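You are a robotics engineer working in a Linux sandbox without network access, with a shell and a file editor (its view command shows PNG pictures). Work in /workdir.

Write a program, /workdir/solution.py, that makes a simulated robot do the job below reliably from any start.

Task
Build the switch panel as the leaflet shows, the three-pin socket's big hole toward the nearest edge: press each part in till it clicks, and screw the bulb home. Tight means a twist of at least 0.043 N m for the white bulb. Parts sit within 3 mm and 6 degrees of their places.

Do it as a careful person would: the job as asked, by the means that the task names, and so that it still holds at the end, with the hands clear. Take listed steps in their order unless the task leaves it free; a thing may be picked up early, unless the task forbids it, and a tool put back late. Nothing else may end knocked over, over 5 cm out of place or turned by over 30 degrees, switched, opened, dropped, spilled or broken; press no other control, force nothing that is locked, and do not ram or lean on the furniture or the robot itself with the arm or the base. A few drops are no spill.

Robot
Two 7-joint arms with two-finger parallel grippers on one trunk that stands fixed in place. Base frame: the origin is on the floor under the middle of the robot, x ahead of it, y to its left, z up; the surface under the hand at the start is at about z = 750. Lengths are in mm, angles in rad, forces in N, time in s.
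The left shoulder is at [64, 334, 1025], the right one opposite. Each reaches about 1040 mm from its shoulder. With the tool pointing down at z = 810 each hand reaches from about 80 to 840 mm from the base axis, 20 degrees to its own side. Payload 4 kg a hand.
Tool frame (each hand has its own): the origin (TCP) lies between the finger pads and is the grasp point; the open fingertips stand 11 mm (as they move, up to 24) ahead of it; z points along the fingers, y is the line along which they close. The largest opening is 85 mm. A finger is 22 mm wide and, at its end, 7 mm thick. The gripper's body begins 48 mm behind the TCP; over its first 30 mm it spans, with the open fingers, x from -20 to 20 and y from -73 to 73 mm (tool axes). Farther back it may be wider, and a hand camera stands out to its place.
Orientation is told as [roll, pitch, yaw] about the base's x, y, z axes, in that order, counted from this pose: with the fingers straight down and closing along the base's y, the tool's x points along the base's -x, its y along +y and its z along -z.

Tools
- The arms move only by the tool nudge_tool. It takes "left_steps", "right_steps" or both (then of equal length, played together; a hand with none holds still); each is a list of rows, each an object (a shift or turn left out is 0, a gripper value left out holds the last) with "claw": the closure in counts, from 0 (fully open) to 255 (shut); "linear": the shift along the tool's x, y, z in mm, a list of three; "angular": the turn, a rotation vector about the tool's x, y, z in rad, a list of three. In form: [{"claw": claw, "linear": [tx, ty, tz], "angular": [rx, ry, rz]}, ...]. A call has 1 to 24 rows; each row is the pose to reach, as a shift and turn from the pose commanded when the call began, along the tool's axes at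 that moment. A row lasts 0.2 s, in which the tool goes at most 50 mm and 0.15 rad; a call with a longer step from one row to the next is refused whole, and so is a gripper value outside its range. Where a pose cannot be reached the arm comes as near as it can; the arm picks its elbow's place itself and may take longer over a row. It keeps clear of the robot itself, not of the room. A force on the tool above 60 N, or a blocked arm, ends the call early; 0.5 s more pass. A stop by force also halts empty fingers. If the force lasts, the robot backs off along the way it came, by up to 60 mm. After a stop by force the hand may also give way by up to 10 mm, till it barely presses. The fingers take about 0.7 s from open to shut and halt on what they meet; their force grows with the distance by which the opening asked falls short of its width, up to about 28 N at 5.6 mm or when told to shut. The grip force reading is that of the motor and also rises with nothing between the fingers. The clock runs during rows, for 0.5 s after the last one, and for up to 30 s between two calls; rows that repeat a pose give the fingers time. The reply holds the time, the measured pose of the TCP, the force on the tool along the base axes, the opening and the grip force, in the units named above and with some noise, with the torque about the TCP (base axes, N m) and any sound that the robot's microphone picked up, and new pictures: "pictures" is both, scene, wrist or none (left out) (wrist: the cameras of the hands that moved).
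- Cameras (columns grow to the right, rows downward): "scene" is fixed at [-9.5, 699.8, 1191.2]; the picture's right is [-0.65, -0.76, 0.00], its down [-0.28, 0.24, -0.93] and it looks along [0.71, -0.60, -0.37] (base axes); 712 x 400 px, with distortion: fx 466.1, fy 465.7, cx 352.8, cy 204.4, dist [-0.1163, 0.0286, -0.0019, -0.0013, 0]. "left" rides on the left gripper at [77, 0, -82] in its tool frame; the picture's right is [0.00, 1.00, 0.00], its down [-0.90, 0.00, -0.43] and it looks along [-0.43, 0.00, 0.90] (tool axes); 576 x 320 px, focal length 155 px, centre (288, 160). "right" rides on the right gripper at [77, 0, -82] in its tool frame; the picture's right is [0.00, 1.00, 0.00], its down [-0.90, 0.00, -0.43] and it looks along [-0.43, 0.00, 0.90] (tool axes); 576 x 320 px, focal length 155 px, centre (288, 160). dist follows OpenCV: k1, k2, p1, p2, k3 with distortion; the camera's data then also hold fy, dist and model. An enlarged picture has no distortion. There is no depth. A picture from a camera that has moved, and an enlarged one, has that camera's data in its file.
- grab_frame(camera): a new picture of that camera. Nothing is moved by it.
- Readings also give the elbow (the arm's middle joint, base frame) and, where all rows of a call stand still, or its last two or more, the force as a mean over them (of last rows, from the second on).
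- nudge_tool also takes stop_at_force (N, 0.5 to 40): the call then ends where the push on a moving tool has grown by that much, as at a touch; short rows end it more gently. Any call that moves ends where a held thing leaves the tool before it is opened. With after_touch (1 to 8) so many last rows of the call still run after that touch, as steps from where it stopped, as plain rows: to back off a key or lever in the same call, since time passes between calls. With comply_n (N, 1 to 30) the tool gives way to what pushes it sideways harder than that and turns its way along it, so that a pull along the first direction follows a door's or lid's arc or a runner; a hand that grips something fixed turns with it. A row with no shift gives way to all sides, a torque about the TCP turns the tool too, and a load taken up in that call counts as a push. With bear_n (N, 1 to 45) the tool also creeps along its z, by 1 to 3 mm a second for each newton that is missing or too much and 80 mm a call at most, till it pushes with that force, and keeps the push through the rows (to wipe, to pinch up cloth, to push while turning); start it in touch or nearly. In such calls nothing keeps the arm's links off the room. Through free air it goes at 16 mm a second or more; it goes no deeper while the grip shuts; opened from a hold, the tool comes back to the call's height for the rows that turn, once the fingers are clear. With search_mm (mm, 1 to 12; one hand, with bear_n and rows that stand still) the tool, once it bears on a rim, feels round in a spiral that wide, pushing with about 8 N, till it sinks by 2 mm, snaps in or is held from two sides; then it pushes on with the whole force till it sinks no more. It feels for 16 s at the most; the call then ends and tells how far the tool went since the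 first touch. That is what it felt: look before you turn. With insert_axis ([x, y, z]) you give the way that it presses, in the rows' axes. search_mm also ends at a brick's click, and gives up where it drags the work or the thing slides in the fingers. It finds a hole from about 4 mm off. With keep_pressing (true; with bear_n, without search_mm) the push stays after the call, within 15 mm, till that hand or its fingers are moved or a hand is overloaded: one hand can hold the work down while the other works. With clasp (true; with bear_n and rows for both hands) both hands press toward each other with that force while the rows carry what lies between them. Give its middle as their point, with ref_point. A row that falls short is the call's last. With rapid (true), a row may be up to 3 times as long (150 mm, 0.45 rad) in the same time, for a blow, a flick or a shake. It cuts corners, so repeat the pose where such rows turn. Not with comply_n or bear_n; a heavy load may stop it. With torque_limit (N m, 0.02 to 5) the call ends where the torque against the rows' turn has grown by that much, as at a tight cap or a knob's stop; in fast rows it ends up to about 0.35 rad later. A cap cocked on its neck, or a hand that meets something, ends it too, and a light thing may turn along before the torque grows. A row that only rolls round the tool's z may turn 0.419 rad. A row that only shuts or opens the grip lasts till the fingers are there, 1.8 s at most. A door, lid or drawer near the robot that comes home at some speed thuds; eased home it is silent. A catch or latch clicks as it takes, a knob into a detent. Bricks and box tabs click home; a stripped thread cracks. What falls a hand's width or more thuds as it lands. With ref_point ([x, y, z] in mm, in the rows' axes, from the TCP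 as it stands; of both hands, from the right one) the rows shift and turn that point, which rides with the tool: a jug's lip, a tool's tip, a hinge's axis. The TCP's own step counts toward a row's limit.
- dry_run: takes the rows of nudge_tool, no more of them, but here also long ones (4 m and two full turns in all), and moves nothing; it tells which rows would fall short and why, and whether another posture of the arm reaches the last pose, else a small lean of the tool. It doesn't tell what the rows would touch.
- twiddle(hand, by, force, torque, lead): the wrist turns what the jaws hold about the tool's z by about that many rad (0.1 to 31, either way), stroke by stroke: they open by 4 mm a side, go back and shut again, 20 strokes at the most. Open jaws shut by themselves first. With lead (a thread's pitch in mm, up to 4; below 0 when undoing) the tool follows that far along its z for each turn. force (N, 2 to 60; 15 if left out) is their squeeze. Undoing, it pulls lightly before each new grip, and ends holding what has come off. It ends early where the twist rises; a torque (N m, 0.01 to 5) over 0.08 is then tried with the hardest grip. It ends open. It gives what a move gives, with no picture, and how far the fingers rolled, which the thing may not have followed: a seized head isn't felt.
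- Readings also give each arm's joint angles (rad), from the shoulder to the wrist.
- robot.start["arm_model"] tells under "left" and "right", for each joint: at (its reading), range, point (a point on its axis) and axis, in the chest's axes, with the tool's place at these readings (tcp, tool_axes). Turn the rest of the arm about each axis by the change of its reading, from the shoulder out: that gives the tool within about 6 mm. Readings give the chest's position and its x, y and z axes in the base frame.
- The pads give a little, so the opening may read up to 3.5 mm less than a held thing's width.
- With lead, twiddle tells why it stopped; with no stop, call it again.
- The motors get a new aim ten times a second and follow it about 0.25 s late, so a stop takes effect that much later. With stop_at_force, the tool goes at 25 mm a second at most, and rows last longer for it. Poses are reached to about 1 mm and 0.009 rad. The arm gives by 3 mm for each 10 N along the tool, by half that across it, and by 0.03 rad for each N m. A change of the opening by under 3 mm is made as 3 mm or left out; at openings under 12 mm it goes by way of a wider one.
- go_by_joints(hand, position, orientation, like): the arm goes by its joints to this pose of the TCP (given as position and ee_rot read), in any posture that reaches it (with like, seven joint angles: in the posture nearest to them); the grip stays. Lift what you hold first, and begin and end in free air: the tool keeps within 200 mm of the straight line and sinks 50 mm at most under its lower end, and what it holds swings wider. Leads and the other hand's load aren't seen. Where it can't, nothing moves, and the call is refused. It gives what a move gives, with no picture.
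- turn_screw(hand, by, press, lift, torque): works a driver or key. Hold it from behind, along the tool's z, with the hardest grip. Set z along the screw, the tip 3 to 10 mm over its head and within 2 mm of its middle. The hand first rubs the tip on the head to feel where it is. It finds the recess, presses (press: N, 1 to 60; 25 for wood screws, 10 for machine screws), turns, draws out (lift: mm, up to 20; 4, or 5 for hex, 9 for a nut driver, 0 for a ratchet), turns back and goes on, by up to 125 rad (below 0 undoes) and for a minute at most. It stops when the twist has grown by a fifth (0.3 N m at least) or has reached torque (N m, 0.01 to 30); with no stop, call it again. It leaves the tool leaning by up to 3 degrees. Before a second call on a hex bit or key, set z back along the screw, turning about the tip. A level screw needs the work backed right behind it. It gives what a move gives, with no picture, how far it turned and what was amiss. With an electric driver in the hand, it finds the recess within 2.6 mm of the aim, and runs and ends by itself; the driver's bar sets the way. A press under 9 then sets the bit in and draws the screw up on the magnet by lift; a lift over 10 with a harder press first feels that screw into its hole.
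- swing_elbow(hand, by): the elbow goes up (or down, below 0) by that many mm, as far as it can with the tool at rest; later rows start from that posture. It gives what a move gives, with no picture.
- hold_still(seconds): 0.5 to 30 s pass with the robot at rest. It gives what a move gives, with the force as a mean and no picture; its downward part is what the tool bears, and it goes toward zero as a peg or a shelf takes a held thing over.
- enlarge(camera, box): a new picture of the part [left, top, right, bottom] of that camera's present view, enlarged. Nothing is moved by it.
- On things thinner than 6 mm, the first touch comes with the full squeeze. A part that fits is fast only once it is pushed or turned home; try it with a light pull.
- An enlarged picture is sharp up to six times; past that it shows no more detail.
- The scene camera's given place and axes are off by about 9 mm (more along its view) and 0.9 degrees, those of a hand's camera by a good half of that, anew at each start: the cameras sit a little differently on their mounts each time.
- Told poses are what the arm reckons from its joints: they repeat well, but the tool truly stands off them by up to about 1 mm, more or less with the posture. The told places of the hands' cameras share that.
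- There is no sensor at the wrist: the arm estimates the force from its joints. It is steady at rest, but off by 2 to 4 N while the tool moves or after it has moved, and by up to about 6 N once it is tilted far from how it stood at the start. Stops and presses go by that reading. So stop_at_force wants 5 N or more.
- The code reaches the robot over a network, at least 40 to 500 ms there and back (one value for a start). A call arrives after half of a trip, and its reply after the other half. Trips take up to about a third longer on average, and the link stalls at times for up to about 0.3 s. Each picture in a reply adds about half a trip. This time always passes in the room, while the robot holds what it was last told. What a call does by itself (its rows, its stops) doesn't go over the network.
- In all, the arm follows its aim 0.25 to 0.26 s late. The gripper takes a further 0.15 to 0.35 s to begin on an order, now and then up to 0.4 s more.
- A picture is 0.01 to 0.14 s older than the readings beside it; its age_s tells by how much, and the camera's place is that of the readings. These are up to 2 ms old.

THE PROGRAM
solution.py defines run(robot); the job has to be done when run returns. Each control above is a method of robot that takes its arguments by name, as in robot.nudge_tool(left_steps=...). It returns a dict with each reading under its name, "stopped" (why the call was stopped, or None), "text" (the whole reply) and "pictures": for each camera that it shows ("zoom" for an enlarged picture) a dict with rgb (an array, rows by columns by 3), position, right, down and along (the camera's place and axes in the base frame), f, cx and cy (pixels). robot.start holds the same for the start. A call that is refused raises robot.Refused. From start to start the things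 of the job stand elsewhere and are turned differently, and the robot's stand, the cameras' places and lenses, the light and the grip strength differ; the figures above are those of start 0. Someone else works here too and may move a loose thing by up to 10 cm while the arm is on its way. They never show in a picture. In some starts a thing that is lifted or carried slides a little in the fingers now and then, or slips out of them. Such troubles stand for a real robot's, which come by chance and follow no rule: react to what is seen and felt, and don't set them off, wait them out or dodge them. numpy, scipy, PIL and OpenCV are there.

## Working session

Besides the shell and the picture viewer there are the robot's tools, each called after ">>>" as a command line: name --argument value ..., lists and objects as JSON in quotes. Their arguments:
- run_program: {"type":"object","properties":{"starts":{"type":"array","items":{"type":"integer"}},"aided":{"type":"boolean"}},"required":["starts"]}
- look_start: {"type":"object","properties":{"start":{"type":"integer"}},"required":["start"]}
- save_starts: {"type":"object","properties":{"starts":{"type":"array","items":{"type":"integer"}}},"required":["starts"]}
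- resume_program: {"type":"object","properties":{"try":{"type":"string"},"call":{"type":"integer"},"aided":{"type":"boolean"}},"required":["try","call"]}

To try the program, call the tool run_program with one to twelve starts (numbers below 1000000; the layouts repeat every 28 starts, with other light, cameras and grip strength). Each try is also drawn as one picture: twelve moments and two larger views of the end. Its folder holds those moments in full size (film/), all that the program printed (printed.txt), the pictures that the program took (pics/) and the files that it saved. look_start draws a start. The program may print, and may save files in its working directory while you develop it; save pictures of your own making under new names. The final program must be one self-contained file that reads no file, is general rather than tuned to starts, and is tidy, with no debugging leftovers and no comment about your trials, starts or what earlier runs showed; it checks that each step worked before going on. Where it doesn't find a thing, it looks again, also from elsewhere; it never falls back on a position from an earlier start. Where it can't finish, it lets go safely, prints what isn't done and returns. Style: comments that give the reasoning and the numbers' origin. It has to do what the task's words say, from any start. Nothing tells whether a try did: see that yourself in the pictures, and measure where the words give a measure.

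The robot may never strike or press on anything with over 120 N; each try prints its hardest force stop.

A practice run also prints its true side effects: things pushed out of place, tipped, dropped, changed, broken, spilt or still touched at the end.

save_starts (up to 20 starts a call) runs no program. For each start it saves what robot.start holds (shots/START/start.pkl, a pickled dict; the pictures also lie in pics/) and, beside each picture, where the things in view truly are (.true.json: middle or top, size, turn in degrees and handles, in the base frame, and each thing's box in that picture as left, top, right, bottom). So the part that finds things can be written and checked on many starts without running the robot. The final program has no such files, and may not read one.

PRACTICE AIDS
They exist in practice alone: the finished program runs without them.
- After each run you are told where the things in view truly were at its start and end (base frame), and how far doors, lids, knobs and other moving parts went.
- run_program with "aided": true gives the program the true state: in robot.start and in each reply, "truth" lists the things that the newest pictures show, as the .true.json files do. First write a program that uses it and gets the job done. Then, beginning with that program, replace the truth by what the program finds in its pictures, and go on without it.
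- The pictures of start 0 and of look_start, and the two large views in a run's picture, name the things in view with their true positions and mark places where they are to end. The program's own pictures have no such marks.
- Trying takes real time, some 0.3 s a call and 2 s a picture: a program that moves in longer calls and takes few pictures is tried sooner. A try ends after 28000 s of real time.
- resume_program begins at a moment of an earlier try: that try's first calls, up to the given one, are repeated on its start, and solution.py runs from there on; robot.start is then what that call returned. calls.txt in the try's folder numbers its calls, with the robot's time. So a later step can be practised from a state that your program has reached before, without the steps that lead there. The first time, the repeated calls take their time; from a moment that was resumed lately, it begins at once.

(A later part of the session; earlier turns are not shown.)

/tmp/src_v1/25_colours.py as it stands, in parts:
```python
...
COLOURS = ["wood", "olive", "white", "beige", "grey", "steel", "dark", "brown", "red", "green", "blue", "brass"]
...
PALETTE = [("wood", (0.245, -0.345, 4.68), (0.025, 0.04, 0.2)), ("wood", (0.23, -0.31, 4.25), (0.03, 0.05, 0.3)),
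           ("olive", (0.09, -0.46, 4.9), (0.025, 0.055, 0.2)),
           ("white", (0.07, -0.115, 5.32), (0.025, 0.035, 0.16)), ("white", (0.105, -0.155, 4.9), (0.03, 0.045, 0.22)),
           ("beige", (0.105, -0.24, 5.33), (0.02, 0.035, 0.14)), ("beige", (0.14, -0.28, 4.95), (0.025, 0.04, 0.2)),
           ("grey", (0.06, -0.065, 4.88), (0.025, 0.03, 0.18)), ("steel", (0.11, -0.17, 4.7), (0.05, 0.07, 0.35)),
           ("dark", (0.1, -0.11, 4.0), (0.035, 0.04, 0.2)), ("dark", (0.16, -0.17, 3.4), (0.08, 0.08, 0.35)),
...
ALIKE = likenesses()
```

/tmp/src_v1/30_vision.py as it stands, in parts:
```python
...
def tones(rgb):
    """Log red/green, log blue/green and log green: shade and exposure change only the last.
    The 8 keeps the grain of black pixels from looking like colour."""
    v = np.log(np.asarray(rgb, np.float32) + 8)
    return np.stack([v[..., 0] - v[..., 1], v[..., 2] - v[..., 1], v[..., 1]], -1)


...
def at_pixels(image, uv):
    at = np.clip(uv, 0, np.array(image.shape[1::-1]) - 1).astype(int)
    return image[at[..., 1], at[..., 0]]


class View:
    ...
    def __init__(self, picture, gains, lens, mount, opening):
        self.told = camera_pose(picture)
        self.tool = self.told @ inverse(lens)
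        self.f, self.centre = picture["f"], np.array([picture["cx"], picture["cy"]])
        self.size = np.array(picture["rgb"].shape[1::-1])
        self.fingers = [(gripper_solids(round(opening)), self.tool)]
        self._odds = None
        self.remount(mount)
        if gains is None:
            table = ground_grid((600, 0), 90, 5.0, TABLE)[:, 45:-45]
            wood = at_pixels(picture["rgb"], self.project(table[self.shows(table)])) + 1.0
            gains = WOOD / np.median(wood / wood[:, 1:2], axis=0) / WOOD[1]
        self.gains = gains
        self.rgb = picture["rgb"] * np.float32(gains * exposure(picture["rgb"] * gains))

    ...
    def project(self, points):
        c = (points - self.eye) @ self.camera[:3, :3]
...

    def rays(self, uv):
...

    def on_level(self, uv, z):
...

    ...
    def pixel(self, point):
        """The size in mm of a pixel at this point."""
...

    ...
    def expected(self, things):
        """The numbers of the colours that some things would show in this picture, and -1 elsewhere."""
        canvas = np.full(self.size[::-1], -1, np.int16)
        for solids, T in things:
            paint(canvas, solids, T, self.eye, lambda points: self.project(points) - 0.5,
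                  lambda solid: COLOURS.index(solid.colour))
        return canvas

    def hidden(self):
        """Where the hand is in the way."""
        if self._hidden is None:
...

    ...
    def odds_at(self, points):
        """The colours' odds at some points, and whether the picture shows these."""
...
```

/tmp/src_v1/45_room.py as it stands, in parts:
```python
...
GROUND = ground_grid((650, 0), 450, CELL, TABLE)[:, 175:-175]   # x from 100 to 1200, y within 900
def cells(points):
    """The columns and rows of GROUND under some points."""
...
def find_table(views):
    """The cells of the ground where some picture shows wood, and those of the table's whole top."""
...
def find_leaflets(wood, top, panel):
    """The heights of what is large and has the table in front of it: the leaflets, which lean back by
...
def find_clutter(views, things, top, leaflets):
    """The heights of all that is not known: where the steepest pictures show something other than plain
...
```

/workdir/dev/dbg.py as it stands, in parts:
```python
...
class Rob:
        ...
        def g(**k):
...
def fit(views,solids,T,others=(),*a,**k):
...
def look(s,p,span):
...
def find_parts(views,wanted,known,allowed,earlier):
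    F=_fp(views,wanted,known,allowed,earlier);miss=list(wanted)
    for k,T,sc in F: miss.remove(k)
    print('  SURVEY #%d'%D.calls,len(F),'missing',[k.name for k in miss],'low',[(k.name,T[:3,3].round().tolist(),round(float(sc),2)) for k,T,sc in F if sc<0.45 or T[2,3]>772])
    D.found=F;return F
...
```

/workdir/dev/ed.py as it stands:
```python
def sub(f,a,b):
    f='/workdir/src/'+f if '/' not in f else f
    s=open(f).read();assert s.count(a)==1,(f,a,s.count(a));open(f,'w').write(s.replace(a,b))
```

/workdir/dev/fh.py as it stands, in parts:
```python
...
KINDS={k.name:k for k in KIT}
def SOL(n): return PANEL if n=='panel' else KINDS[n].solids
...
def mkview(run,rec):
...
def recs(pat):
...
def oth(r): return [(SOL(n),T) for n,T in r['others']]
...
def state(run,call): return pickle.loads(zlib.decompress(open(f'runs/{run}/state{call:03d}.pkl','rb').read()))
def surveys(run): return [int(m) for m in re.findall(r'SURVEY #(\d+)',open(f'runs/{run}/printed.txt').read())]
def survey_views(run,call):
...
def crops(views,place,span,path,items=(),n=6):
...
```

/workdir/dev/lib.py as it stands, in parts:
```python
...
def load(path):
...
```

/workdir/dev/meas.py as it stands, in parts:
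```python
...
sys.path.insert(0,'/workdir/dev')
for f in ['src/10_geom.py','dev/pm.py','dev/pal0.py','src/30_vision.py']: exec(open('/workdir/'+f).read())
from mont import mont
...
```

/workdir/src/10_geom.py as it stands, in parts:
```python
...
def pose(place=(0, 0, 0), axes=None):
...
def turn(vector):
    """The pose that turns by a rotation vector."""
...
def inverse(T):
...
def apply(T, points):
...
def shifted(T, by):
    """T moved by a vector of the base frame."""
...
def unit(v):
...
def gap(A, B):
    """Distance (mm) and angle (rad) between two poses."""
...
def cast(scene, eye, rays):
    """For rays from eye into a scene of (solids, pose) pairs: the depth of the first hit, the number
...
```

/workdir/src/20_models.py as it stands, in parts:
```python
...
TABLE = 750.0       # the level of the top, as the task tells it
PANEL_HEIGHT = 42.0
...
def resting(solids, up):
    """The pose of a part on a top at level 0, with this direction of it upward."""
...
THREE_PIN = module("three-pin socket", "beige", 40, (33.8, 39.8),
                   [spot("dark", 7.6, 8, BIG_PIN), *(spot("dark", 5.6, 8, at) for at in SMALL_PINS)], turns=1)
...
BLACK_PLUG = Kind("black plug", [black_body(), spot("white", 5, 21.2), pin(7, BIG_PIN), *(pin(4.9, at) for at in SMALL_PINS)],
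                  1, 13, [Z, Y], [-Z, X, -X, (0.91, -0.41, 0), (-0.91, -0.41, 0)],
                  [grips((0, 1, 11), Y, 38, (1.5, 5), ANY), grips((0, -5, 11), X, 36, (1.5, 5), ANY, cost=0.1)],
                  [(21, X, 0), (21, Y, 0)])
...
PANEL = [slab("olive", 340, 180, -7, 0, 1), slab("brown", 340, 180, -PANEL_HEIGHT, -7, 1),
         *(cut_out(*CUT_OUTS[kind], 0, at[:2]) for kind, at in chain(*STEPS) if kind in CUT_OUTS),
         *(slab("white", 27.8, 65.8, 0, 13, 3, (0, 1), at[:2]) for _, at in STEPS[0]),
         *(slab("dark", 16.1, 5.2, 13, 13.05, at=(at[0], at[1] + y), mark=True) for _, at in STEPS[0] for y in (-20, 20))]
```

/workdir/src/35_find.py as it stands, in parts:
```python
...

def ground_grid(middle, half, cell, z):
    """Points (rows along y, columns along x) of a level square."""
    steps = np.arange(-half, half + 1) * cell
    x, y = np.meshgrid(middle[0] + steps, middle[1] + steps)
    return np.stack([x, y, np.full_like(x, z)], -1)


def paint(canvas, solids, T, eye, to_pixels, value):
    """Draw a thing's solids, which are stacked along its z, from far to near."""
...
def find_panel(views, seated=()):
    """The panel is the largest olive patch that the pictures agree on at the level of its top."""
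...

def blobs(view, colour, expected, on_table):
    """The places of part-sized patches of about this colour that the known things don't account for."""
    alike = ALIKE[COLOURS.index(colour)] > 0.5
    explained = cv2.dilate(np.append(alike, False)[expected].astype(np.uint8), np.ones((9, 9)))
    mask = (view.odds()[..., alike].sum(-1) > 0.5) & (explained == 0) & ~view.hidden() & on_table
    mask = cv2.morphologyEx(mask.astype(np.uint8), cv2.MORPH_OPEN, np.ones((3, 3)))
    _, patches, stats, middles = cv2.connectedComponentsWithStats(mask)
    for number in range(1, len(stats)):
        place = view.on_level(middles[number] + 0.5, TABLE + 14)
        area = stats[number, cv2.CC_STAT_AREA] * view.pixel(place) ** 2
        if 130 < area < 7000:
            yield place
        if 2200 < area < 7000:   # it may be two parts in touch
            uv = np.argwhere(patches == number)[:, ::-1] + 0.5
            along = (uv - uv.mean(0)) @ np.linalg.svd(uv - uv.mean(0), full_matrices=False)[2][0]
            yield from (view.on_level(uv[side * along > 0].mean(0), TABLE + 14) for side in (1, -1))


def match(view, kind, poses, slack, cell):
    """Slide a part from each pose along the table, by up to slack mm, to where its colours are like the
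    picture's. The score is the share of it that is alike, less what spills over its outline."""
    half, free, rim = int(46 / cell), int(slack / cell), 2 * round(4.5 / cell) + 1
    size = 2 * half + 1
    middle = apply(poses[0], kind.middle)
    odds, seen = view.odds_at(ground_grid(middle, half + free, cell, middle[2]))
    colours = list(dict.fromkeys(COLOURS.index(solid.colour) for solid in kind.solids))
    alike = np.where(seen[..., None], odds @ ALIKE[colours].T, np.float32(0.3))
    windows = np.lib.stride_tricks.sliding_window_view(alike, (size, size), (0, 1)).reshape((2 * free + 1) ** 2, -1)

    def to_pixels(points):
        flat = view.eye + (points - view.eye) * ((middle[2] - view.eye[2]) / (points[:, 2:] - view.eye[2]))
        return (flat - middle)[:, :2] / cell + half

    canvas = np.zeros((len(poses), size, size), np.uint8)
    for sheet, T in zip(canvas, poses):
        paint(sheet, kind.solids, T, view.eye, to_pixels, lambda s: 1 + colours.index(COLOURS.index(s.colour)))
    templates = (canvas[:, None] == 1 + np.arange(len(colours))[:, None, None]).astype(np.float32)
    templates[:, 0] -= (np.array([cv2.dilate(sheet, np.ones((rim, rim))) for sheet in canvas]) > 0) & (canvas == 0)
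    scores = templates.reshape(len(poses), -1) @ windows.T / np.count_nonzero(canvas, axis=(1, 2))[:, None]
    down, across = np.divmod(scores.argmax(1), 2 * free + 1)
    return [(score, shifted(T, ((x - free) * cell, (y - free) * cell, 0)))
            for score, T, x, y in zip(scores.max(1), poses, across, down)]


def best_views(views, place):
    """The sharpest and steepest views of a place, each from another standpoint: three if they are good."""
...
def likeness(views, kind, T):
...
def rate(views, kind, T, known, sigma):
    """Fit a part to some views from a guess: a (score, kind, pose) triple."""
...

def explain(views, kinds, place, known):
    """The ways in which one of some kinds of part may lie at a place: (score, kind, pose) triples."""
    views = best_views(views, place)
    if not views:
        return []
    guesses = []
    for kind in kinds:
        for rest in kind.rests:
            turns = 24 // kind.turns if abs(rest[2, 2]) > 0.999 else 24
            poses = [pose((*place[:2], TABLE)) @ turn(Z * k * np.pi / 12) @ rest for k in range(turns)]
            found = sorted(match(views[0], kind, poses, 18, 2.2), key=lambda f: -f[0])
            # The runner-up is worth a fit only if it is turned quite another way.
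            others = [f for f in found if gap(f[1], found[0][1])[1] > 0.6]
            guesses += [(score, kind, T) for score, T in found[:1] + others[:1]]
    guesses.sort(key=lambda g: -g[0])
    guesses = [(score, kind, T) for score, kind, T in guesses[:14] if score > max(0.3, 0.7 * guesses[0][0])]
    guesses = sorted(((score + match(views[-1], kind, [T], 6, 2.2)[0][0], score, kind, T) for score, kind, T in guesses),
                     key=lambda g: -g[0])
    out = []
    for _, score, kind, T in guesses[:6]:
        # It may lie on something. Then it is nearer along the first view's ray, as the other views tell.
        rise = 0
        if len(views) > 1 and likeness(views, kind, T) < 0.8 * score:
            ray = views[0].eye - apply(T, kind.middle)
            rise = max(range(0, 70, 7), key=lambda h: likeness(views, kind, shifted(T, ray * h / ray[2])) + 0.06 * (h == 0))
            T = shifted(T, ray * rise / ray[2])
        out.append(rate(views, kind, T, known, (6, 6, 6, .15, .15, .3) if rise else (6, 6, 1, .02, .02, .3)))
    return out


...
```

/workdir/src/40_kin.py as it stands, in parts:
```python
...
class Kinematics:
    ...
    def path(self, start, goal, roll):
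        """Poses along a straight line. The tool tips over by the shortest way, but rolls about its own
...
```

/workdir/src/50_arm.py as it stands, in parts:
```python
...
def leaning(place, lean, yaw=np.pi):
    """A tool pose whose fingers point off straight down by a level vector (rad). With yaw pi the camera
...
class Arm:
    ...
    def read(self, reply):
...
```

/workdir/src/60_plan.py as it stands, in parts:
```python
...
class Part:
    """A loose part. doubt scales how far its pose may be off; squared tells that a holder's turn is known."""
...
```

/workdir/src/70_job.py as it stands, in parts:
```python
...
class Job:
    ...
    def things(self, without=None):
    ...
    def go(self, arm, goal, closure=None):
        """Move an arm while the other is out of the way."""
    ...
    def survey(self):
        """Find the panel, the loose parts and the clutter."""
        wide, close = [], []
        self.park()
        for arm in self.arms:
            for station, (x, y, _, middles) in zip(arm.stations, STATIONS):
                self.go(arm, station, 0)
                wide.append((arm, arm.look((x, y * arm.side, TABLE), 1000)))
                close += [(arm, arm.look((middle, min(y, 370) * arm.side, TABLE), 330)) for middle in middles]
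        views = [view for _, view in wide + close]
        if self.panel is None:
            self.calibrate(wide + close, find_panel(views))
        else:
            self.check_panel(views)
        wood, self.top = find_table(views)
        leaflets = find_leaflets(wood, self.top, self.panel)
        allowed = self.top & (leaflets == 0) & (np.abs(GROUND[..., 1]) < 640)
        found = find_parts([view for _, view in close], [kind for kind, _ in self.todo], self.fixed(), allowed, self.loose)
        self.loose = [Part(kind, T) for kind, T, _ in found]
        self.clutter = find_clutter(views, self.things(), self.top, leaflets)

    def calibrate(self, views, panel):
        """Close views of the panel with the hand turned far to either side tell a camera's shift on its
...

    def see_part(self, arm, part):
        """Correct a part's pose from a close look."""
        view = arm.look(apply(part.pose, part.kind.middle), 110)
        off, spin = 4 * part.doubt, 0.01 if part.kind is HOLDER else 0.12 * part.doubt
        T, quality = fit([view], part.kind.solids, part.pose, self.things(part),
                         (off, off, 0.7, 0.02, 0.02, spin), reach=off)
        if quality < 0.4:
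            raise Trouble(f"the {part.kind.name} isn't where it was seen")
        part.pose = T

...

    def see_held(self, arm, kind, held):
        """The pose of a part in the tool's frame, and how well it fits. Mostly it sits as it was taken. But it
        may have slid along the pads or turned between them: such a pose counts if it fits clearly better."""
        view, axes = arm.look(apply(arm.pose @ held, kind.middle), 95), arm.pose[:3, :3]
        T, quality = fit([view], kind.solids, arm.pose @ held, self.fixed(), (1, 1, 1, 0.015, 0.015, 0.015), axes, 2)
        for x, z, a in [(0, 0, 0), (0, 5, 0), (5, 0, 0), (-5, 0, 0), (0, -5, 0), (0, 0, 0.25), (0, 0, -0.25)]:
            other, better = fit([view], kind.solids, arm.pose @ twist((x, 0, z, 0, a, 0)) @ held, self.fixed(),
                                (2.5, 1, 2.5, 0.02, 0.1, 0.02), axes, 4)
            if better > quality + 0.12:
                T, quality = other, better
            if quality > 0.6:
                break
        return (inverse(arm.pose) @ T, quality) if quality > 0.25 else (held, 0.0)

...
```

View /workdir/view/a.png

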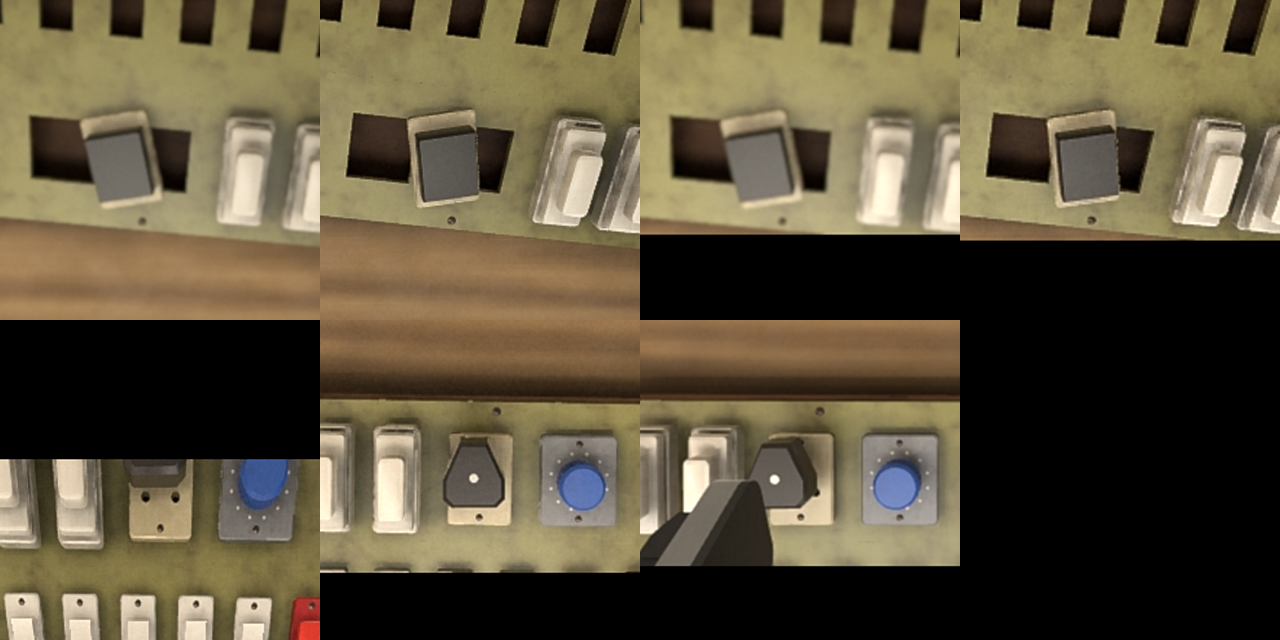

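```bash
cd /workdir && cp -r src /tmp/src_023 && python3 - <<'E'
exec(open('dev/ed.py').read())
s=open('src/35_find.py').read()
i=s.index('def blobs(');j=s.index('def match(')
s=s[:i]+'''def support(panel, point):
    """The level of what is under a point: the panel's top or the table."""
    return TABLE + PANEL_HEIGHT * np.all(np.abs(apply(inverse(panel), point)[:2]) < (170, 90))


def blobs(view, alike, panel, allowed):
    """The places of part-sized patches of some colours that the known things don't account for."""
    def place(uv):
        # A part's middle is about 14 mm over what it lies on.
        return view.on_level(uv, 14 + support(panel, view.on_level(uv, TABLE + PANEL_HEIGHT + 14)))

    explained = cv2.dilate(np.append(alike, False)[view.known].astype(np.uint8), np.ones((9, 9)))
    mask = (view.odds()[..., alike].sum(-1) > 0.5) & (explained == 0) & ~view.hidden()
    mask &= at_pixels(allowed, cells(view.on_level(np.indices(view.size).T + 0.5, TABLE)))
    mask = cv2.morphologyEx(mask.astype(np.uint8), cv2.MORPH_OPEN, np.ones((3, 3)))
    _, patches, stats, middles = cv2.connectedComponentsWithStats(mask)
    for number in range(1, len(stats)):
        middle = place(middles[number] + 0.5)
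        area = stats[number, cv2.CC_STAT_AREA] * view.pixel(middle) ** 2
        if 130 < area < 7000:
            yield middle
        if 2200 < area < 7000:   # it may be two parts in touch
            uv = np.argwhere(patches == number)[:, ::-1] + 0.5
            along = (uv - uv.mean(0)) @ np.linalg.svd(uv - uv.mean(0), full_matrices=False)[2][0]
            yield from (place(uv[side * along > 0].mean(0)) for side in (1, -1))


'''+s[j:]
i=s.index('def explain(')
s=s[:i]+'''def explain(views, kinds, place, known, tilted):
    """The ways in which one of some kinds of part may lie at a place: (score, kind, pose) triples."""
    views = best_views(views, place)
    if not views:
        return []
    guesses = []
    for kind in kinds:
        for rest in [resting(kind.solids, up) for up in ALL_ROUND] if tilted else kind.rests:
            turns = 24 // kind.turns if abs(rest[2, 2]) > 0.999 else 24
            poses = [pose(place - 14 * Z) @ turn(Z * k * np.pi / 12) @ rest for k in range(turns)]
            found = sorted(match(views[0], kind, poses, 18, 2.2), key=lambda f: -f[0])
            # The runner-up is worth a fit only if it is turned quite another way.
            others = [f for f in found if gap(f[1], found[0][1])[1] > 0.6]
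            guesses += [(score, kind, T) for score, T in found[:1] + others[:1]]
    guesses.sort(key=lambda g: -g[0])
    guesses = [(score, kind, T) for score, kind, T in guesses[:14 + 16 * tilted] if score > max(0.3, 0.7 * guesses[0][0])]
    raised = []
    for score, kind, T in guesses:
        # It may lie on something, or in a cut-out. The other views tell how far along the first one's ray it is.
        ray, rise = views[0].eye - apply(T, kind.middle), 0
        if tilted and len(views) > 1:
            rise = max(range(-21, 64, 7), key=lambda h: likeness(views[1:], kind, shifted(T, ray * h / ray[2])) - 0.001 * abs(h))
        T = shifted(T, ray * rise / ray[2])
        raised.append((score + match(views[-1], kind, [T], 6, 2.2)[0][0], kind, T))
    sigma = (6, 6, 6, .2, .2, .3) if tilted else (6, 6, 1, .02, .02, .3)
    return [rate(views, kind, T, known, sigma) for _, kind, T in sorted(raised, key=lambda g: -g[0])[:6 + 6 * tilted]]


def search(views, kinds, known, allowed, tried, tilted):
    """Explain each patch of these kinds' colour, but for those near the (place, radius) pairs tried. Lying
    anyhow, a part may show more of its other colours than of its main one."""
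    solids = [solid for kind in kinds for solid in kind.solids[:None if tilted else 1] if not solid.mark]
    alike = np.any([ALIKE[COLOURS.index(solid.colour)] > 0.5 for solid in solids], axis=0)
    places = [(view.pixel(place) / unit(view.eye - place)[2] ** 2, place)
              for view in views for place in blobs(view, alike, known[0][1], allowed)]
    guesses = []
    for _, place in sorted(places, key=lambda pair: pair[0]):
        if all(np.linalg.norm(place - other) > radius for other, radius in tried):
            found = explain(views, kinds, place, known, tilted)
            tried = tried + [(place, 20)] + [(apply(T, kind.middle), 30) for score, kind, T in found if score > SURE]
            guesses += found
    return guesses


def choose(guesses, wanted, panel, least):
    """The best guesses that are not in the same place, at most one for each entry of wanted; and what is missing."""
    found, missing = [], list(wanted)
    for score, kind, T in sorted(guesses, key=lambda g: -g[0]):
        middle = apply(T, kind.middle)
        free = all(np.linalg.norm(middle - apply(U, other.middle)) > 22 for _, other, U in found)
        if score > least and kind in missing and free and middle[2] > support(panel, middle) - 12:
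            missing.remove(kind)
            found.append((score, kind, T))
    return found, missing


def find_parts(views, wanted, known, allowed, earlier):
    """(score, kind, pose) triples for the kinds wanted, on allowed cells of the ground. The first of the known
    things is the panel. Where parts lay earlier is tried first, then parts lying flat, and last, for what is
    still missing, parts that have fallen anyhow."""
    for view in views:
        view.known = view.expected(known)
    guesses = [rate(best_views(views, apply(part.pose, part.kind.middle)), part.kind, part.pose, known,
                    (3, 3, 1, .02, .02, .1)) for part in earlier]
    families = {}
    for kind in dict.fromkeys(wanted):
        families.setdefault(tuple(ALIKE[COLOURS.index(kind.colour)] > 0.5), []).append(kind)
    tried = [(apply(T, kind.middle), 30) for score, kind, T in guesses if score > SURE]
    for kinds in families.values():
        guesses += search(views, kinds, known, allowed, tried, False)
    found, missing = choose(guesses, wanted, known[0][1], SURE)
    if missing:
        known = known + [(kind.solids, T) for _, kind, T in found]
        for view in views:
            view.known = view.expected(known)
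        for kind in dict.fromkeys(missing):
            guesses += search(views, [kind], known, allowed, [], True)
    return choose(guesses, wanted, known[0][1], 0.25)[0]
'''
s=s.replace('''def ground_grid(''','''SURE = 0.55   # a part that is rightly found scores 0.6 to 0.95
# Directions about 25 degrees apart, along a spiral over the sphere.
ALL_ROUND = [(np.sqrt(1 - z * z) * np.cos(2.4 * k), np.sqrt(1 - z * z) * np.sin(2.4 * k), z)
             for k, z in enumerate(np.linspace(-0.985, 0.985, 66))]


def ground_grid(''',1)
open('src/35_find.py','w').write(s)
sub('35_find.py','''    odds, seen = view.odds_at(ground_grid(middle, half + free, cell, middle[2]))
    colours = list(dict.fromkeys(COLOURS.index(solid.colour) for solid in kind.solids))
    alike = np.where(seen[..., None], odds @ ALIKE[colours].T, np.float32(0.3))
''','''    grid = ground_grid(middle, half + free, cell, middle[2])
    odds, seen = view.odds_at(grid)
    colours = list(dict.fromkeys(COLOURS.index(solid.colour) for solid in kind.solids))
    alike = np.where(seen[..., None], odds @ ALIKE[colours].T, np.float32(0.3))
    # Nor does a pixel tell much where a known thing would show that colour anyway.
    known = np.r_[ALIKE[colours].T, np.zeros((1, len(colours)))][at_pixels(view.known, view.project(grid))]
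    alike = np.where(known > 0.5, np.minimum(alike, 0.4), alike)
''')
sub('30_vision.py','''        self._odds = None
        self.remount''','''        self._odds, self.known = None, None   # known is what expected gave for the things known
        self.remount''')
sub('30_vision.py','''            paint(canvas, solids, T, self.eye, lambda points: self.project(points) - 0.5,
                  lambda solid: COLOURS.index(solid.colour))''','''            paint(canvas, [solid for solid in solids if solid.sunk or not solid.mark], T, self.eye,
                  lambda points: self.project(points) - 0.5, lambda solid: COLOURS.index(solid.colour))''')
s=open('src/70_job.py').read()
i=s.index('        views = [view for _, view in wide + close]');j=s.index('    def see_part(')
s=s[:i]+'''        panel = self.locate_panel([view for _, view in wide + close])
        close += self.circle(panel[:3, 3])
        if self.panel is None:
            panel, mounts = calibrate([[view for owner, view in wide + close if owner is arm] for arm in self.arms], panel)
            for arm, mount in zip(self.arms, mounts):
                arm.mount = mount
        self.panel, views = panel, [view for _, view in wide + close]
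        wood, self.top = find_table(views)
        leaflets = find_leaflets(wood, self.top, self.panel)
        allowed = self.top & (leaflets == 0) & (np.abs(GROUND[..., 1]) < 640)
        found = find_parts(views[len(wide):], [kind for kind, _ in self.todo], self.fixed(), allowed, self.loose)
        self.loose = [Part(kind, T) for _, kind, T in found]
        self.clutter = find_clutter(views, self.things(), self.top, leaflets)

    def locate_panel(self, views):
        """The panel's pose: about where it was, if it still fits there."""
        def refit(T):
            others = [(kind.solids, T @ seat) for kind, seat in self.seated]
            return fit(best_views(views, T[:3, 3]), PANEL, T, others, (5, 5, 0.01, 1e-4, 1e-4, 0.03), reach=5)

        if self.panel is None:
            return find_panel(views)
        T, quality = refit(self.panel)
        return T if quality > 0.5 else refit(find_panel(views, self.seated))[0]

    def circle(self, middle):
        """Close views of the panel with each hand turned far to either side. They tell a camera's shift on
        its mount from the panel's place, and show what has fallen on the panel."""
        views = []
        for arm, yaw in product(self.arms[::-1], (np.pi - 1.2, np.pi + 1.2)):
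            tool = leaning((0, 0, 0), 0.3 * unit((middle - arm.kinematics.shoulder)[:2]), yaw)
            self.go(arm, shifted(tool, middle - apply(tool @ arm.lens, 230 * Z)))
            views.append((arm, arm.look(middle, 320)))
        return views

'''+s[j:]
open('src/70_job.py','w').write(s)
sub('/workdir/dev/dbg.py',"for k,T,sc in F: miss.remove(k)","for sc,k,T in F: miss.remove(k)")
sub('/workdir/dev/dbg.py',"for k,T,sc in F if sc<0.45","for sc,k,T in F if sc<0.55")
E
cat >> dev/fh.py <<'E'
def redo(run,call,earlier=False):
    st,V,C,fixed,top=survey_views(run,call);wood,top=find_table(V);leaf=find_leaflets(wood,top,st['panel']);allowed=top&(leaf==0)&(np.abs(GROUND[...,1])<640)
    E=[]
    if earlier:
        prev=max(c for c in (int(f[-7:-4]) for f in glob.glob(f'runs/{run}/state???.pkl')) if c<call)
        E=[Part(KINDS[k],T) for k,T,_,_ in state(run,prev)['loose']]
    t=time.time();F=find_parts(C,[KINDS[k] for k,_ in st['todo']],fixed,allowed,E)
    return st,C,fixed,F,time.time()-t
E
cat > /tmp/a.py <<'E'
exec(open('dev/fh.py').read())
rows=[]
for run,k in(('023_start7',1),('023_start6',-2)):
    st,C,fixed,F,t=redo(run,surveys(run)[k]);print(run,len(F),len(st['todo']),'%.0f s'%t)
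    for sc,k,T in F:
        print('  %.2f'%sc,k.name,T[:3,3],T[2,:3])
        if T[2,3]>780: rows.append(np.hstack(crops(C,T[:3,3],140,None,[(k.solids,T,fixed)],n=4)))
cv2.imwrite('view/a.png',np.vstack(rows))
E
export OMP_NUM_THREADS=1 OPENBLAS_NUM_THREADS=1; python3 /tmp/a.py
```

```text
023_start7 15 15 88 s
  0.84 fan regulator [ 517.05 -468.85  765.97] [-0.  0.  1.]
  0.83 blue knob [ 549.88 -251.07  750.16] [ 0. -0.  1.]
  0.78 white switch [538.34 291.73 761.68] [0.98 0.   0.19]
  0.72 white switch [666.48 140.71 761.65] [0.98 0.   0.19]
  0.69 bulb [ 395.23 -335.72  761.99] [ 0.98 -0.    0.21]
  0.68 white switch [599.58 208.43 761.54] [0.98 0.   0.19]
  0.65 black plug [725.84 -70.86 762.83] [-0. -0.  1.]
  0.65 white switch [472.72 283.12 761.58] [0.98 0.   0.19]
  0.62 green plug [ 770.22 -452.77  763.  ] [0. 0. 1.]
  0.61 white switch [626.15 273.28 761.69] [0.98 0.   0.19]
  0.60 white switch [636.99  41.53 761.66] [ 0.98 -0.    0.19]
  0.56 two-pin socket [ 635.56 -142.36  765.46] [0. 0. 1.]
  0.55 red indicator [ 624.62 -349.38  760.36] [0.97 0.11 0.2 ]
  0.44 batten holder [ 379.23 -375.    761.91] [ 0. -0.  1.]
  0.41 three-pin socket [ 194.1  -353.44  774.  ] [ 0.85 -0.24  0.46]
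023_start6 2 2 25 s
  0.72 bulb [ 751.38 -208.73  761.68] [ 0.98 -0.    0.2 ]
  0.29 black plug [207.13 -64.89 795.04] [-0.69 -0.4  -0.6 ]
```

```bash
cd /workdir && cat > /tmp/a.py <<'E'
exec(open('dev/fh.py').read())
rows=[]
for run,k,at,kind in(('023_start7',1,(20,42,14),THREE_PIN),('023_start6',-2,(-10,42,30),BLACK_PLUG)):
    st,V,C,fixed,top=survey_views(run,surveys(run)[k]);P=apply(st['panel'],at);print(P)
    for v in C: v.known=v.expected(fixed)
    alike=ALIKE[COLOURS.index(kind.colour)]>.5
    pl=[p for v in C for p in blobs(v,alike,st['panel'],top) if np.linalg.norm(p-P)<60];print(np.array(pl))
    print(len(best_views(C,P)))
    for p in pl[:2] or [P]:
      for tilt in(False,True):
        t=time.time();G=explain(C,[kind],p,fixed,tilt);print(tilt,'%.1f s'%(time.time()-t))
        for sc,k,T in sorted(G,key=lambda g:-g[0])[:3]: print('  %.2f'%sc,T[:3,3],T[2,:3],[round(float(likeness([v],k,T)),2) for v in best_views(C,p)],fit(best_views(C,p),k.solids,T,fixed,(.01,)*6)[1])
        if G: sc,k,T=max(G,key=lambda g:g[0]);rows.append(np.hstack(crops(C,T[:3,3],140,None,[(k.solids,T,fixed)],n=4)))
cv2.imwrite('view/a.png',np.vstack(rows[:2]+rows[-2:]))
E
export OMP_NUM_THREADS=1 OPENBLAS_NUM_THREADS=1; python3 /tmp/a.py
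```

```text
[403.21   0.72 806.  ]
[[397.3  -13.48 806.  ]
 [406.23 -35.01 806.  ]
 [387.2   10.89 806.  ]]
2
False 0.2 s
  0.18 [390.63 -10.12 807.97] [-0. -0.  1.] [0.54, 0.46] 0.3512658227848101
  0.17 [390.89  -9.78 807.97] [0. 0. 1.] [0.54, 0.45] 0.3449367088607595
  0.10 [388.32  -5.68 816.24] [-0.   -0.85  0.52] [0.52, 0.51] 0.24411764705882352
True 1.5 s
  0.23 [385.9   -7.67 794.32] [0.35 0.09 0.93] [0.53, 0.55] 0.3904109589041096
  0.20 [386.96  -6.37 791.83] [-0.23  0.07  0.97] [0.53, 0.53] 0.40344827586206894
  0.19 [384.91  -5.96 790.23] [ 0.01 -0.1   0.99] [0.55, 0.54] 0.3283018867924528
False 0.3 s
  0.11 [390.85 -18.61 807.96] [-0.  0.  1.] [0.46, 0.35] 0.23492063492063492
  0.10 [391.02 -16.8  807.96] [-0. -0.  1.] [0.47, 0.38] 0.2126984126984127
  0.06 [387.31 -16.84 816.31] [-0.    0.85  0.52] [0.46, 0.36] 0.16265060240963855
True 1.5 s
  0.16 [384.37 -11.22 790.36] [-0.32  0.09  0.94] [0.52, 0.54] 0.29310344827586204
  0.13 [384.88 -14.41 794.59] [-0.18  0.48  0.86] [0.48, 0.47] 0.28378378378378377
  0.12 [383.68 -14.57 796.08] [ 0.11 -0.67  0.74] [0.48, 0.47] 0.2878787878787879
[628.97  61.5  822.  ]
[[634.34  65.67 806.  ]
 [640.74  63.15 806.  ]]
3
False 0.4 s
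  0.22 [636.53  65.7  805.07] [-0. -0.  1.] [0.4, 0.24, 0.35] 0.6705202312138728
  0.15 [634.03  67.91 805.05] [0. 0. 1.] [0.38, 0.21, 0.33] 0.5
  0.07 [633.13  65.17 813.28] [ 0. -0. -1.] [0.36, 0.16, 0.28] 0.29
True 2.3 s
  0.25 [638.54  66.78 809.75] [-0.11  0.06  0.99] [0.39, 0.24, 0.35] 0.7375
  0.24 [635.37  65.09 808.44] [ 0.   -0.13  0.99] [0.4, 0.23, 0.36] 0.7368421052631579
  0.17 [631.51  67.11 809.43] [-0.22  0.11  0.97] [0.37, 0.22, 0.33] 0.5632183908045977
False 0.2 s
  0.30 [636.47  65.76 805.05] [-0. -0.  1.] [0.4, 0.36] 0.7878787878787878
  0.21 [633.99  67.9  805.04] [0. 0. 1.] [0.38, 0.33] 0.6
  0.10 [633.12  65.29 813.27] [ 0. -0. -1.] [0.36, 0.29] 0.3684210526315789
True 1.6 s
  0.34 [635.18  65.12 808.22] [ 0.01 -0.14  0.99] [0.4, 0.35] 0.8782608695652174
  0.31 [638.14  67.46 808.31] [-0.15  0.06  0.99] [0.39, 0.34] 0.863013698630137
  0.25 [631.22  67.15 807.04] [-0.12 -0.33  0.94] [0.41, 0.34] 0.6929824561403509
```

View /workdir/view/a.png

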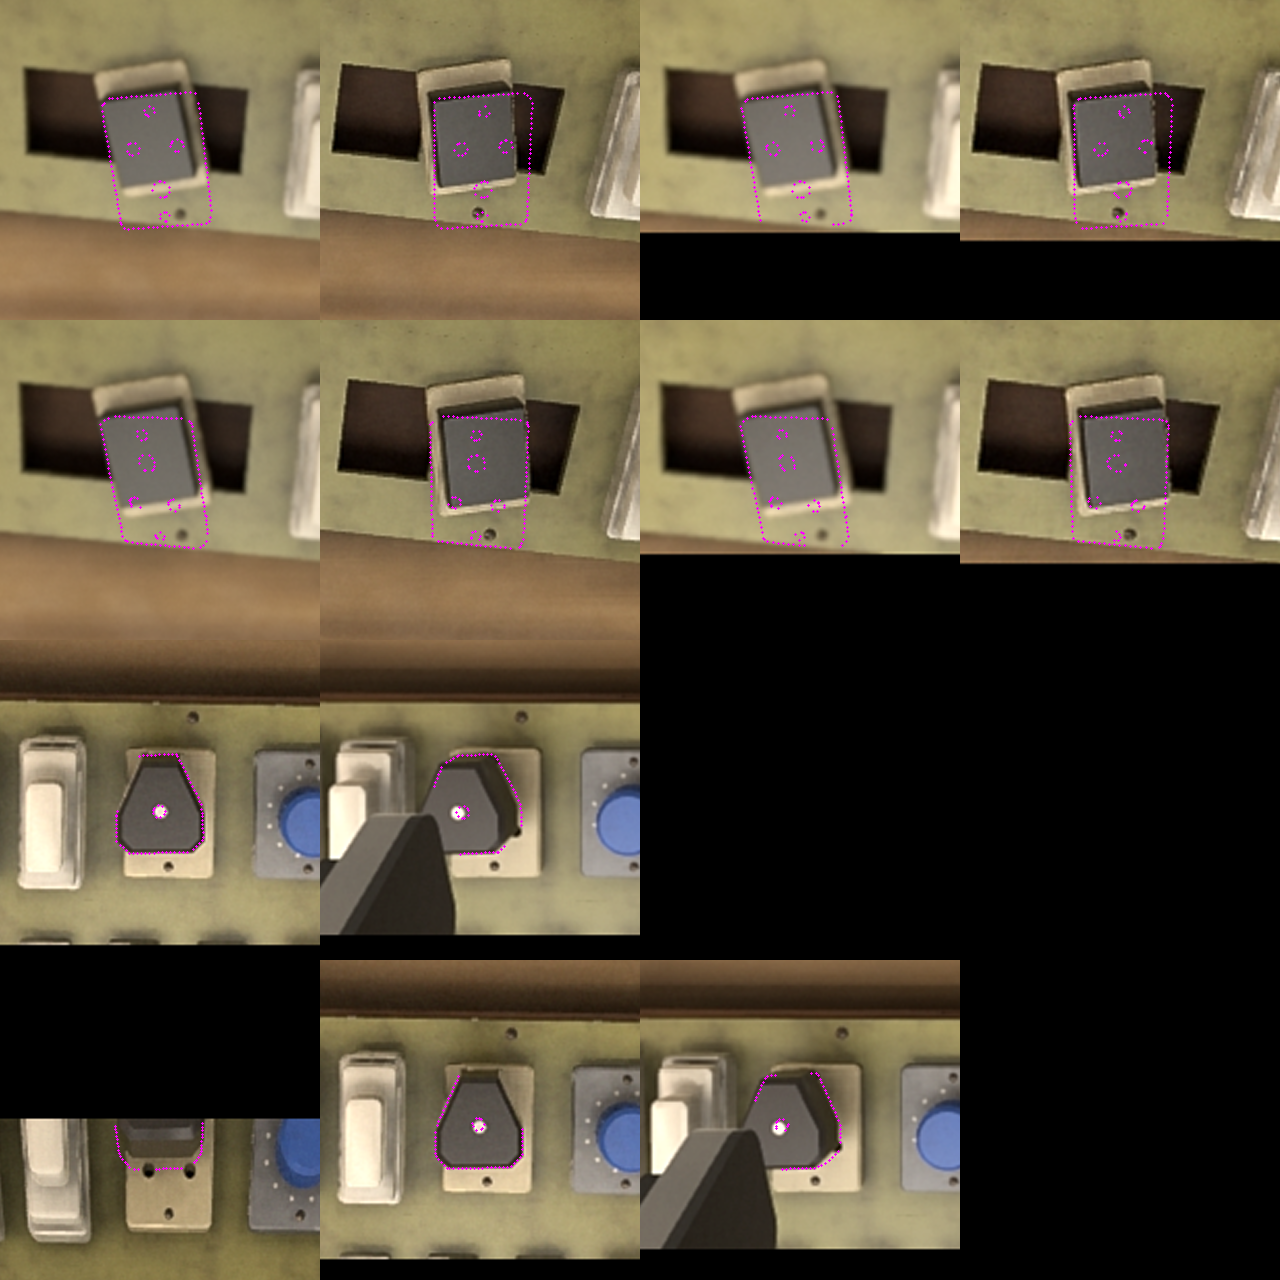

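```bash
cd /workdir && cat > /tmp/a.py <<'E'
exec(open('dev/fh.py').read())
S=collections.defaultdict(list)
rng=np.random.default_rng(0)
def collect(v,name,T,others,tag):
    sol=SOL(name);k=KINDS[name];uv=v.project(apply(T,k.points));lo=np.maximum(uv.min(0),3);hi=np.minimum(uv.max(0),v.size-3)
    if np.any(hi-lo<5): return
    p=rng.uniform(lo,hi,(500,2));d=max(1.5/v.pixel(T[:3,3]),2)
    allp=np.concatenate([p+o for o in((0,0),(d,0),(-d,0),(0,d),(0,-d))])
    dep,body,col=(a.reshape(5,-1) for a in cast([(sol,T)]+others+v.fingers,v.eye,v.rays(allp)))
    ok=np.all(body==0,0)&np.all(col==col[0],0)
    rgb=at_pixels(cv2.GaussianBlur(v.rgb,(0,0),.7),p)
    for c in set(col[0][ok]):
        m=ok&(col[0]==c)
        if m.sum()>8: S[COLOURS[c]].append((tag,name,tones(rgb[m][:80])))
for r in recs('02[03]'):
    if r['who'] in('see_part','see_held') and r['q']>.6: collect(mkview(r['run'],r['views'][0]),r['solids'],r['T1'],oth(r),r['who'])
for d in sorted(glob.glob('runs/02[03]_*')):
    run=os.path.basename(d)
    if not surveys(run): continue
    st,V,C,fixed,top=survey_views(run,surveys(run)[0])
    for k,T,_,_ in st['loose']:
        for v in best_views(C,T[:3,3]): collect(v,k,T,fixed,'survey')
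pickle.dump(dict(S),open('/tmp/S.pkl','wb'))
E
export OMP_NUM_THREADS=1 OPENBLAS_NUM_THREADS=1; time python3 /tmp/a.py; cat > /tmp/b.py <<'E'
exec(open('dev/fh.py').read())
S=pickle.load(open('/tmp/S.pkl','rb'))
def odds_t(t):
    out=np.zeros((len(t),len(COLOURS)))
    for name,mean,spread in PALETTE:
        d=(t-mean)/spread;out[:,COLOURS.index(name)]+=(1+(d*d).sum(1)/7)**-5/np.prod(spread)
    out+=1e-9;return out/out.sum(1,keepdims=True)
for c,L in S.items():
    for tag in('survey','see_part','see_held'):
        l=[t for g,n,t in L if g==tag]
        if not l: continue
        t=np.concatenate(l);a=np.array([(odds_t(x)@ALIKE[COLOURS.index(c)]).mean() for x in l]);o=odds_t(t).mean(0)
        print(c,tag,len(l),'alike p5,25,50',np.percentile(a,[5,25,50]),'lum',np.percentile(t[:,2],[2,25,50,75,98]),'rg',np.percentile(t[:,0],[5,50,95]),'bg',np.percentile(t[:,1],[5,50,95]),{COLOURS[i]:round(float(o[i]),2) for i in np.argsort(-o)[:3]})
E
python3 /tmp/b.py
```

```text
white survey 319 alike p5,25,50 [0.87 0.93 0.96] lum [4.46 5.13 5.33 5.42 5.54] rg [0.05 0.07 0.14] bg [-0.2  -0.13 -0.1 ] {'white': 0.86, 'steel': 0.07, 'beige': 0.04}
white see_part 175 alike p5,25,50 [0.79 0.86 0.91] lum [4.33 4.8  5.13 5.32 5.52] rg [0.06 0.09 0.15] bg [-0.22 -0.14 -0.1 ] {'white': 0.71, 'steel': 0.15, 'beige': 0.09}
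white see_held 308 alike p5,25,50 [0.78 0.87 0.91] lum [4.3  4.9  5.13 5.33 5.56] rg [0.05 0.07 0.13] bg [-0.21 -0.12 -0.09] {'white': 0.72, 'steel': 0.11, 'grey': 0.1}
brass survey 69 alike p5,25,50 [0.52 0.93 0.99] lum [3.83 4.2  4.61 4.87 5.39] rg [0.17 0.29 0.44] bg [-1.2  -0.78 -0.55] {'brass': 0.93, 'olive': 0.05, 'wood': 0.01}
brass see_part 25 alike p5,25,50 [0.66 0.94 1.  ] lum [3.81 4.64 4.8  5.08 5.54] rg [0.15 0.28 0.44] bg [-1.05 -0.83 -0.63] {'brass': 0.94, 'olive': 0.06, 'green': 0.0}
brass see_held 38 alike p5,25,50 [0.79 0.96 1.  ] lum [4.09 4.28 4.47 4.77 5.43] rg [0.17 0.29 0.45] bg [-1.18 -0.85 -0.65] {'brass': 0.96, 'olive': 0.04, 'brown': 0.0}
beige survey 62 alike p5,25,50 [0.93 0.98 0.99] lum [4.96 5.31 5.34 5.38 5.46] rg [0.09 0.1  0.12] bg [-0.26 -0.24 -0.2 ] {'beige': 0.95, 'white': 0.03, 'steel': 0.01}
beige see_part 25 alike p5,25,50 [0.92 0.97 0.98] lum [4.71 5.3  5.35 5.39 5.49] rg [0.09 0.11 0.13] bg [-0.29 -0.24 -0.2 ] {'beige': 0.95, 'white': 0.03, 'wood': 0.01}
beige see_held 61 alike p5,25,50 [0.89 0.94 0.97] lum [4.57 5.01 5.14 5.24 5.42] rg [0.09 0.12 0.15] bg [-0.33 -0.28 -0.22] {'beige': 0.91, 'steel': 0.03, 'white': 0.03}
dark survey 285 alike p5,25,50 [0.44 0.62 0.82] lum [2.73 3.89 4.07 4.35 4.71] rg [0.05 0.11 0.45] bg [-0.37 -0.12 -0.06] {'dark': 0.61, 'grey': 0.14, 'steel': 0.09}
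dark see_part 96 alike p5,25,50 [0.4  0.54 0.78] lum [2.44 3.82 4.01 4.32 4.68] rg [0.05 0.11 0.52] bg [-0.37 -0.12 -0.06] {'dark': 0.62, 'grey': 0.13, 'brown': 0.08}
dark see_held 154 alike p5,25,50 [0.26 0.47 0.75] lum [2.28 3.39 3.71 4.07 4.75] rg [0.05 0.13 0.64] bg [-0.42 -0.16 -0.05] {'dark': 0.61, 'brown': 0.13, 'wood': 0.11}
brown survey 26 alike p5,25,50 [0.71 0.79 0.86] lum [3.44 3.82 4.06 4.28 4.71] rg [0.21 0.39 0.54] bg [-0.49 -0.27 -0.12] {'brown': 0.84, 'steel': 0.06, 'wood': 0.05}
brown see_part 20 alike p5,25,50 [0.77 0.85 0.9 ] lum [2.87 3.8  4.   4.23 4.7 ] rg [0.23 0.42 0.55] bg [-0.48 -0.3  -0.13] {'brown': 0.87, 'wood': 0.04, 'steel': 0.04}
brown see_held 20 alike p5,25,50 [0.79 0.83 0.86] lum [3.36 3.8  3.99 4.19 4.81] rg [0.2  0.41 0.54] bg [-0.53 -0.3  -0.11] {'brown': 0.83, 'steel': 0.06, 'wood': 0.04}
grey survey 31 alike p5,25,50 [0.92 0.95 0.97] lum [4.67 4.88 4.94 4.99 5.19] rg [0.04 0.05 0.07] bg [-0.09 -0.07 -0.05] {'grey': 0.89, 'white': 0.09, 'steel': 0.02}
grey see_part 10 alike p5,25,50 [0.92 0.95 0.96] lum [4.63 4.87 4.93 5.01 5.2 ] rg [0.04 0.05 0.07] bg [-0.09 -0.07 -0.05] {'grey': 0.86, 'white': 0.11, 'steel': 0.03}
grey see_held 20 alike p5,25,50 [0.81 0.85 0.89] lum [4.35 4.65 4.79 4.93 5.22] rg [0.03 0.06 0.1 ] bg [-0.13 -0.08 -0.05] {'grey': 0.69, 'white': 0.18, 'steel': 0.08}
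red survey 34 alike p5,25,50 [0.88 0.98 1.  ] lum [3.05 3.8  4.05 4.27 4.73] rg [0.68 1.06 1.32] bg [-0.38 -0.1  -0.01] {'red': 0.97, 'brown': 0.02, 'wood': 0.0}
red see_part 15 alike p5,25,50 [0.94 1.   1.  ] lum [3.07 3.5  3.73 4.01 4.67] rg [0.73 1.12 1.33] bg [-0.4  -0.18 -0.03] {'red': 0.99, 'brown': 0.01, 'brass': 0.0}
red see_held 27 alike p5,25,50 [0.93 0.95 0.97] lum [3.26 3.83 4.09 4.31 4.86] rg [0.61 1.02 1.3 ] bg [-0.33 -0.1  -0.03] {'red': 0.97, 'brown': 0.03, 'brass': 0.0}
blue survey 36 alike p5,25,50 [0.97 1.   1.  ] lum [3.67 4.48 4.58 4.64 4.96] rg [-0.39 -0.29 -0.12] bg [0.3  0.46 0.52] {'blue': 1.0, 'dark': 0.0, 'steel': 0.0}
blue see_part 10 alike p5,25,50 [0.99 0.99 1.  ] lum [3.83 4.52 4.59 4.71 4.88] rg [-0.41 -0.29 -0.12] bg [0.32 0.45 0.53] {'blue': 1.0, 'dark': 0.0, 'steel': 0.0}
blue see_held 20 alike p5,25,50 [0.87 1.   1.  ] lum [3.65 4.13 4.32 4.46 4.77] rg [-0.45 -0.27 -0.06] bg [0.25 0.43 0.54] {'blue': 0.99, 'steel': 0.01, 'grey': 0.0}
green survey 33 alike p5,25,50 [0.97 0.99 1.  ] lum [4.11 4.74 4.83 4.89 5.05] rg [-0.75 -0.62 -0.34] bg [-0.67 -0.6  -0.41] {'green': 1.0, 'steel': 0.0, 'olive': 0.0}
green see_part 18 alike p5,25,50 [0.95 0.96 0.99] lum [3.84 4.31 4.74 4.88 5.13] rg [-0.73 -0.52 -0.27] bg [-0.72 -0.59 -0.35] {'green': 0.98, 'wood': 0.01, 'steel': 0.0}
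green see_held 31 alike p5,25,50 [0.88 0.94 0.96] lum [3.74 4.43 4.61 4.88 5.04] rg [-0.78 -0.54 -0.12] bg [-0.71 -0.55 -0.29] {'green': 0.95, 'steel': 0.01, 'white': 0.01}
steel survey 33 alike p5,25,50 [0.57 0.64 0.68] lum [4.14 4.5  4.72 4.95 5.45] rg [0.03 0.09 0.21] bg [-0.33 -0.16 -0.08] {'white': 0.46, 'steel': 0.23, 'wood': 0.13}
steel see_part 8 alike p5,25,50 [0.65 0.7  0.73] lum [4.42 4.73 4.95 5.11 5.62] rg [0.02 0.07 0.2 ] bg [-0.31 -0.15 -0.07] {'white': 0.57, 'steel': 0.16, 'beige': 0.1}
steel see_held 5 alike p5,25,50 [0.3  0.31 0.76] lum [3.03 4.33 4.68 4.81 5.09] rg [0.   0.06 0.1 ] bg [-0.22 -0.13 -0.09] {'white': 0.29, 'dark': 0.23, 'steel': 0.23}
real	0m20.241s
user	0m18.191s
sys	0m0.741s
```

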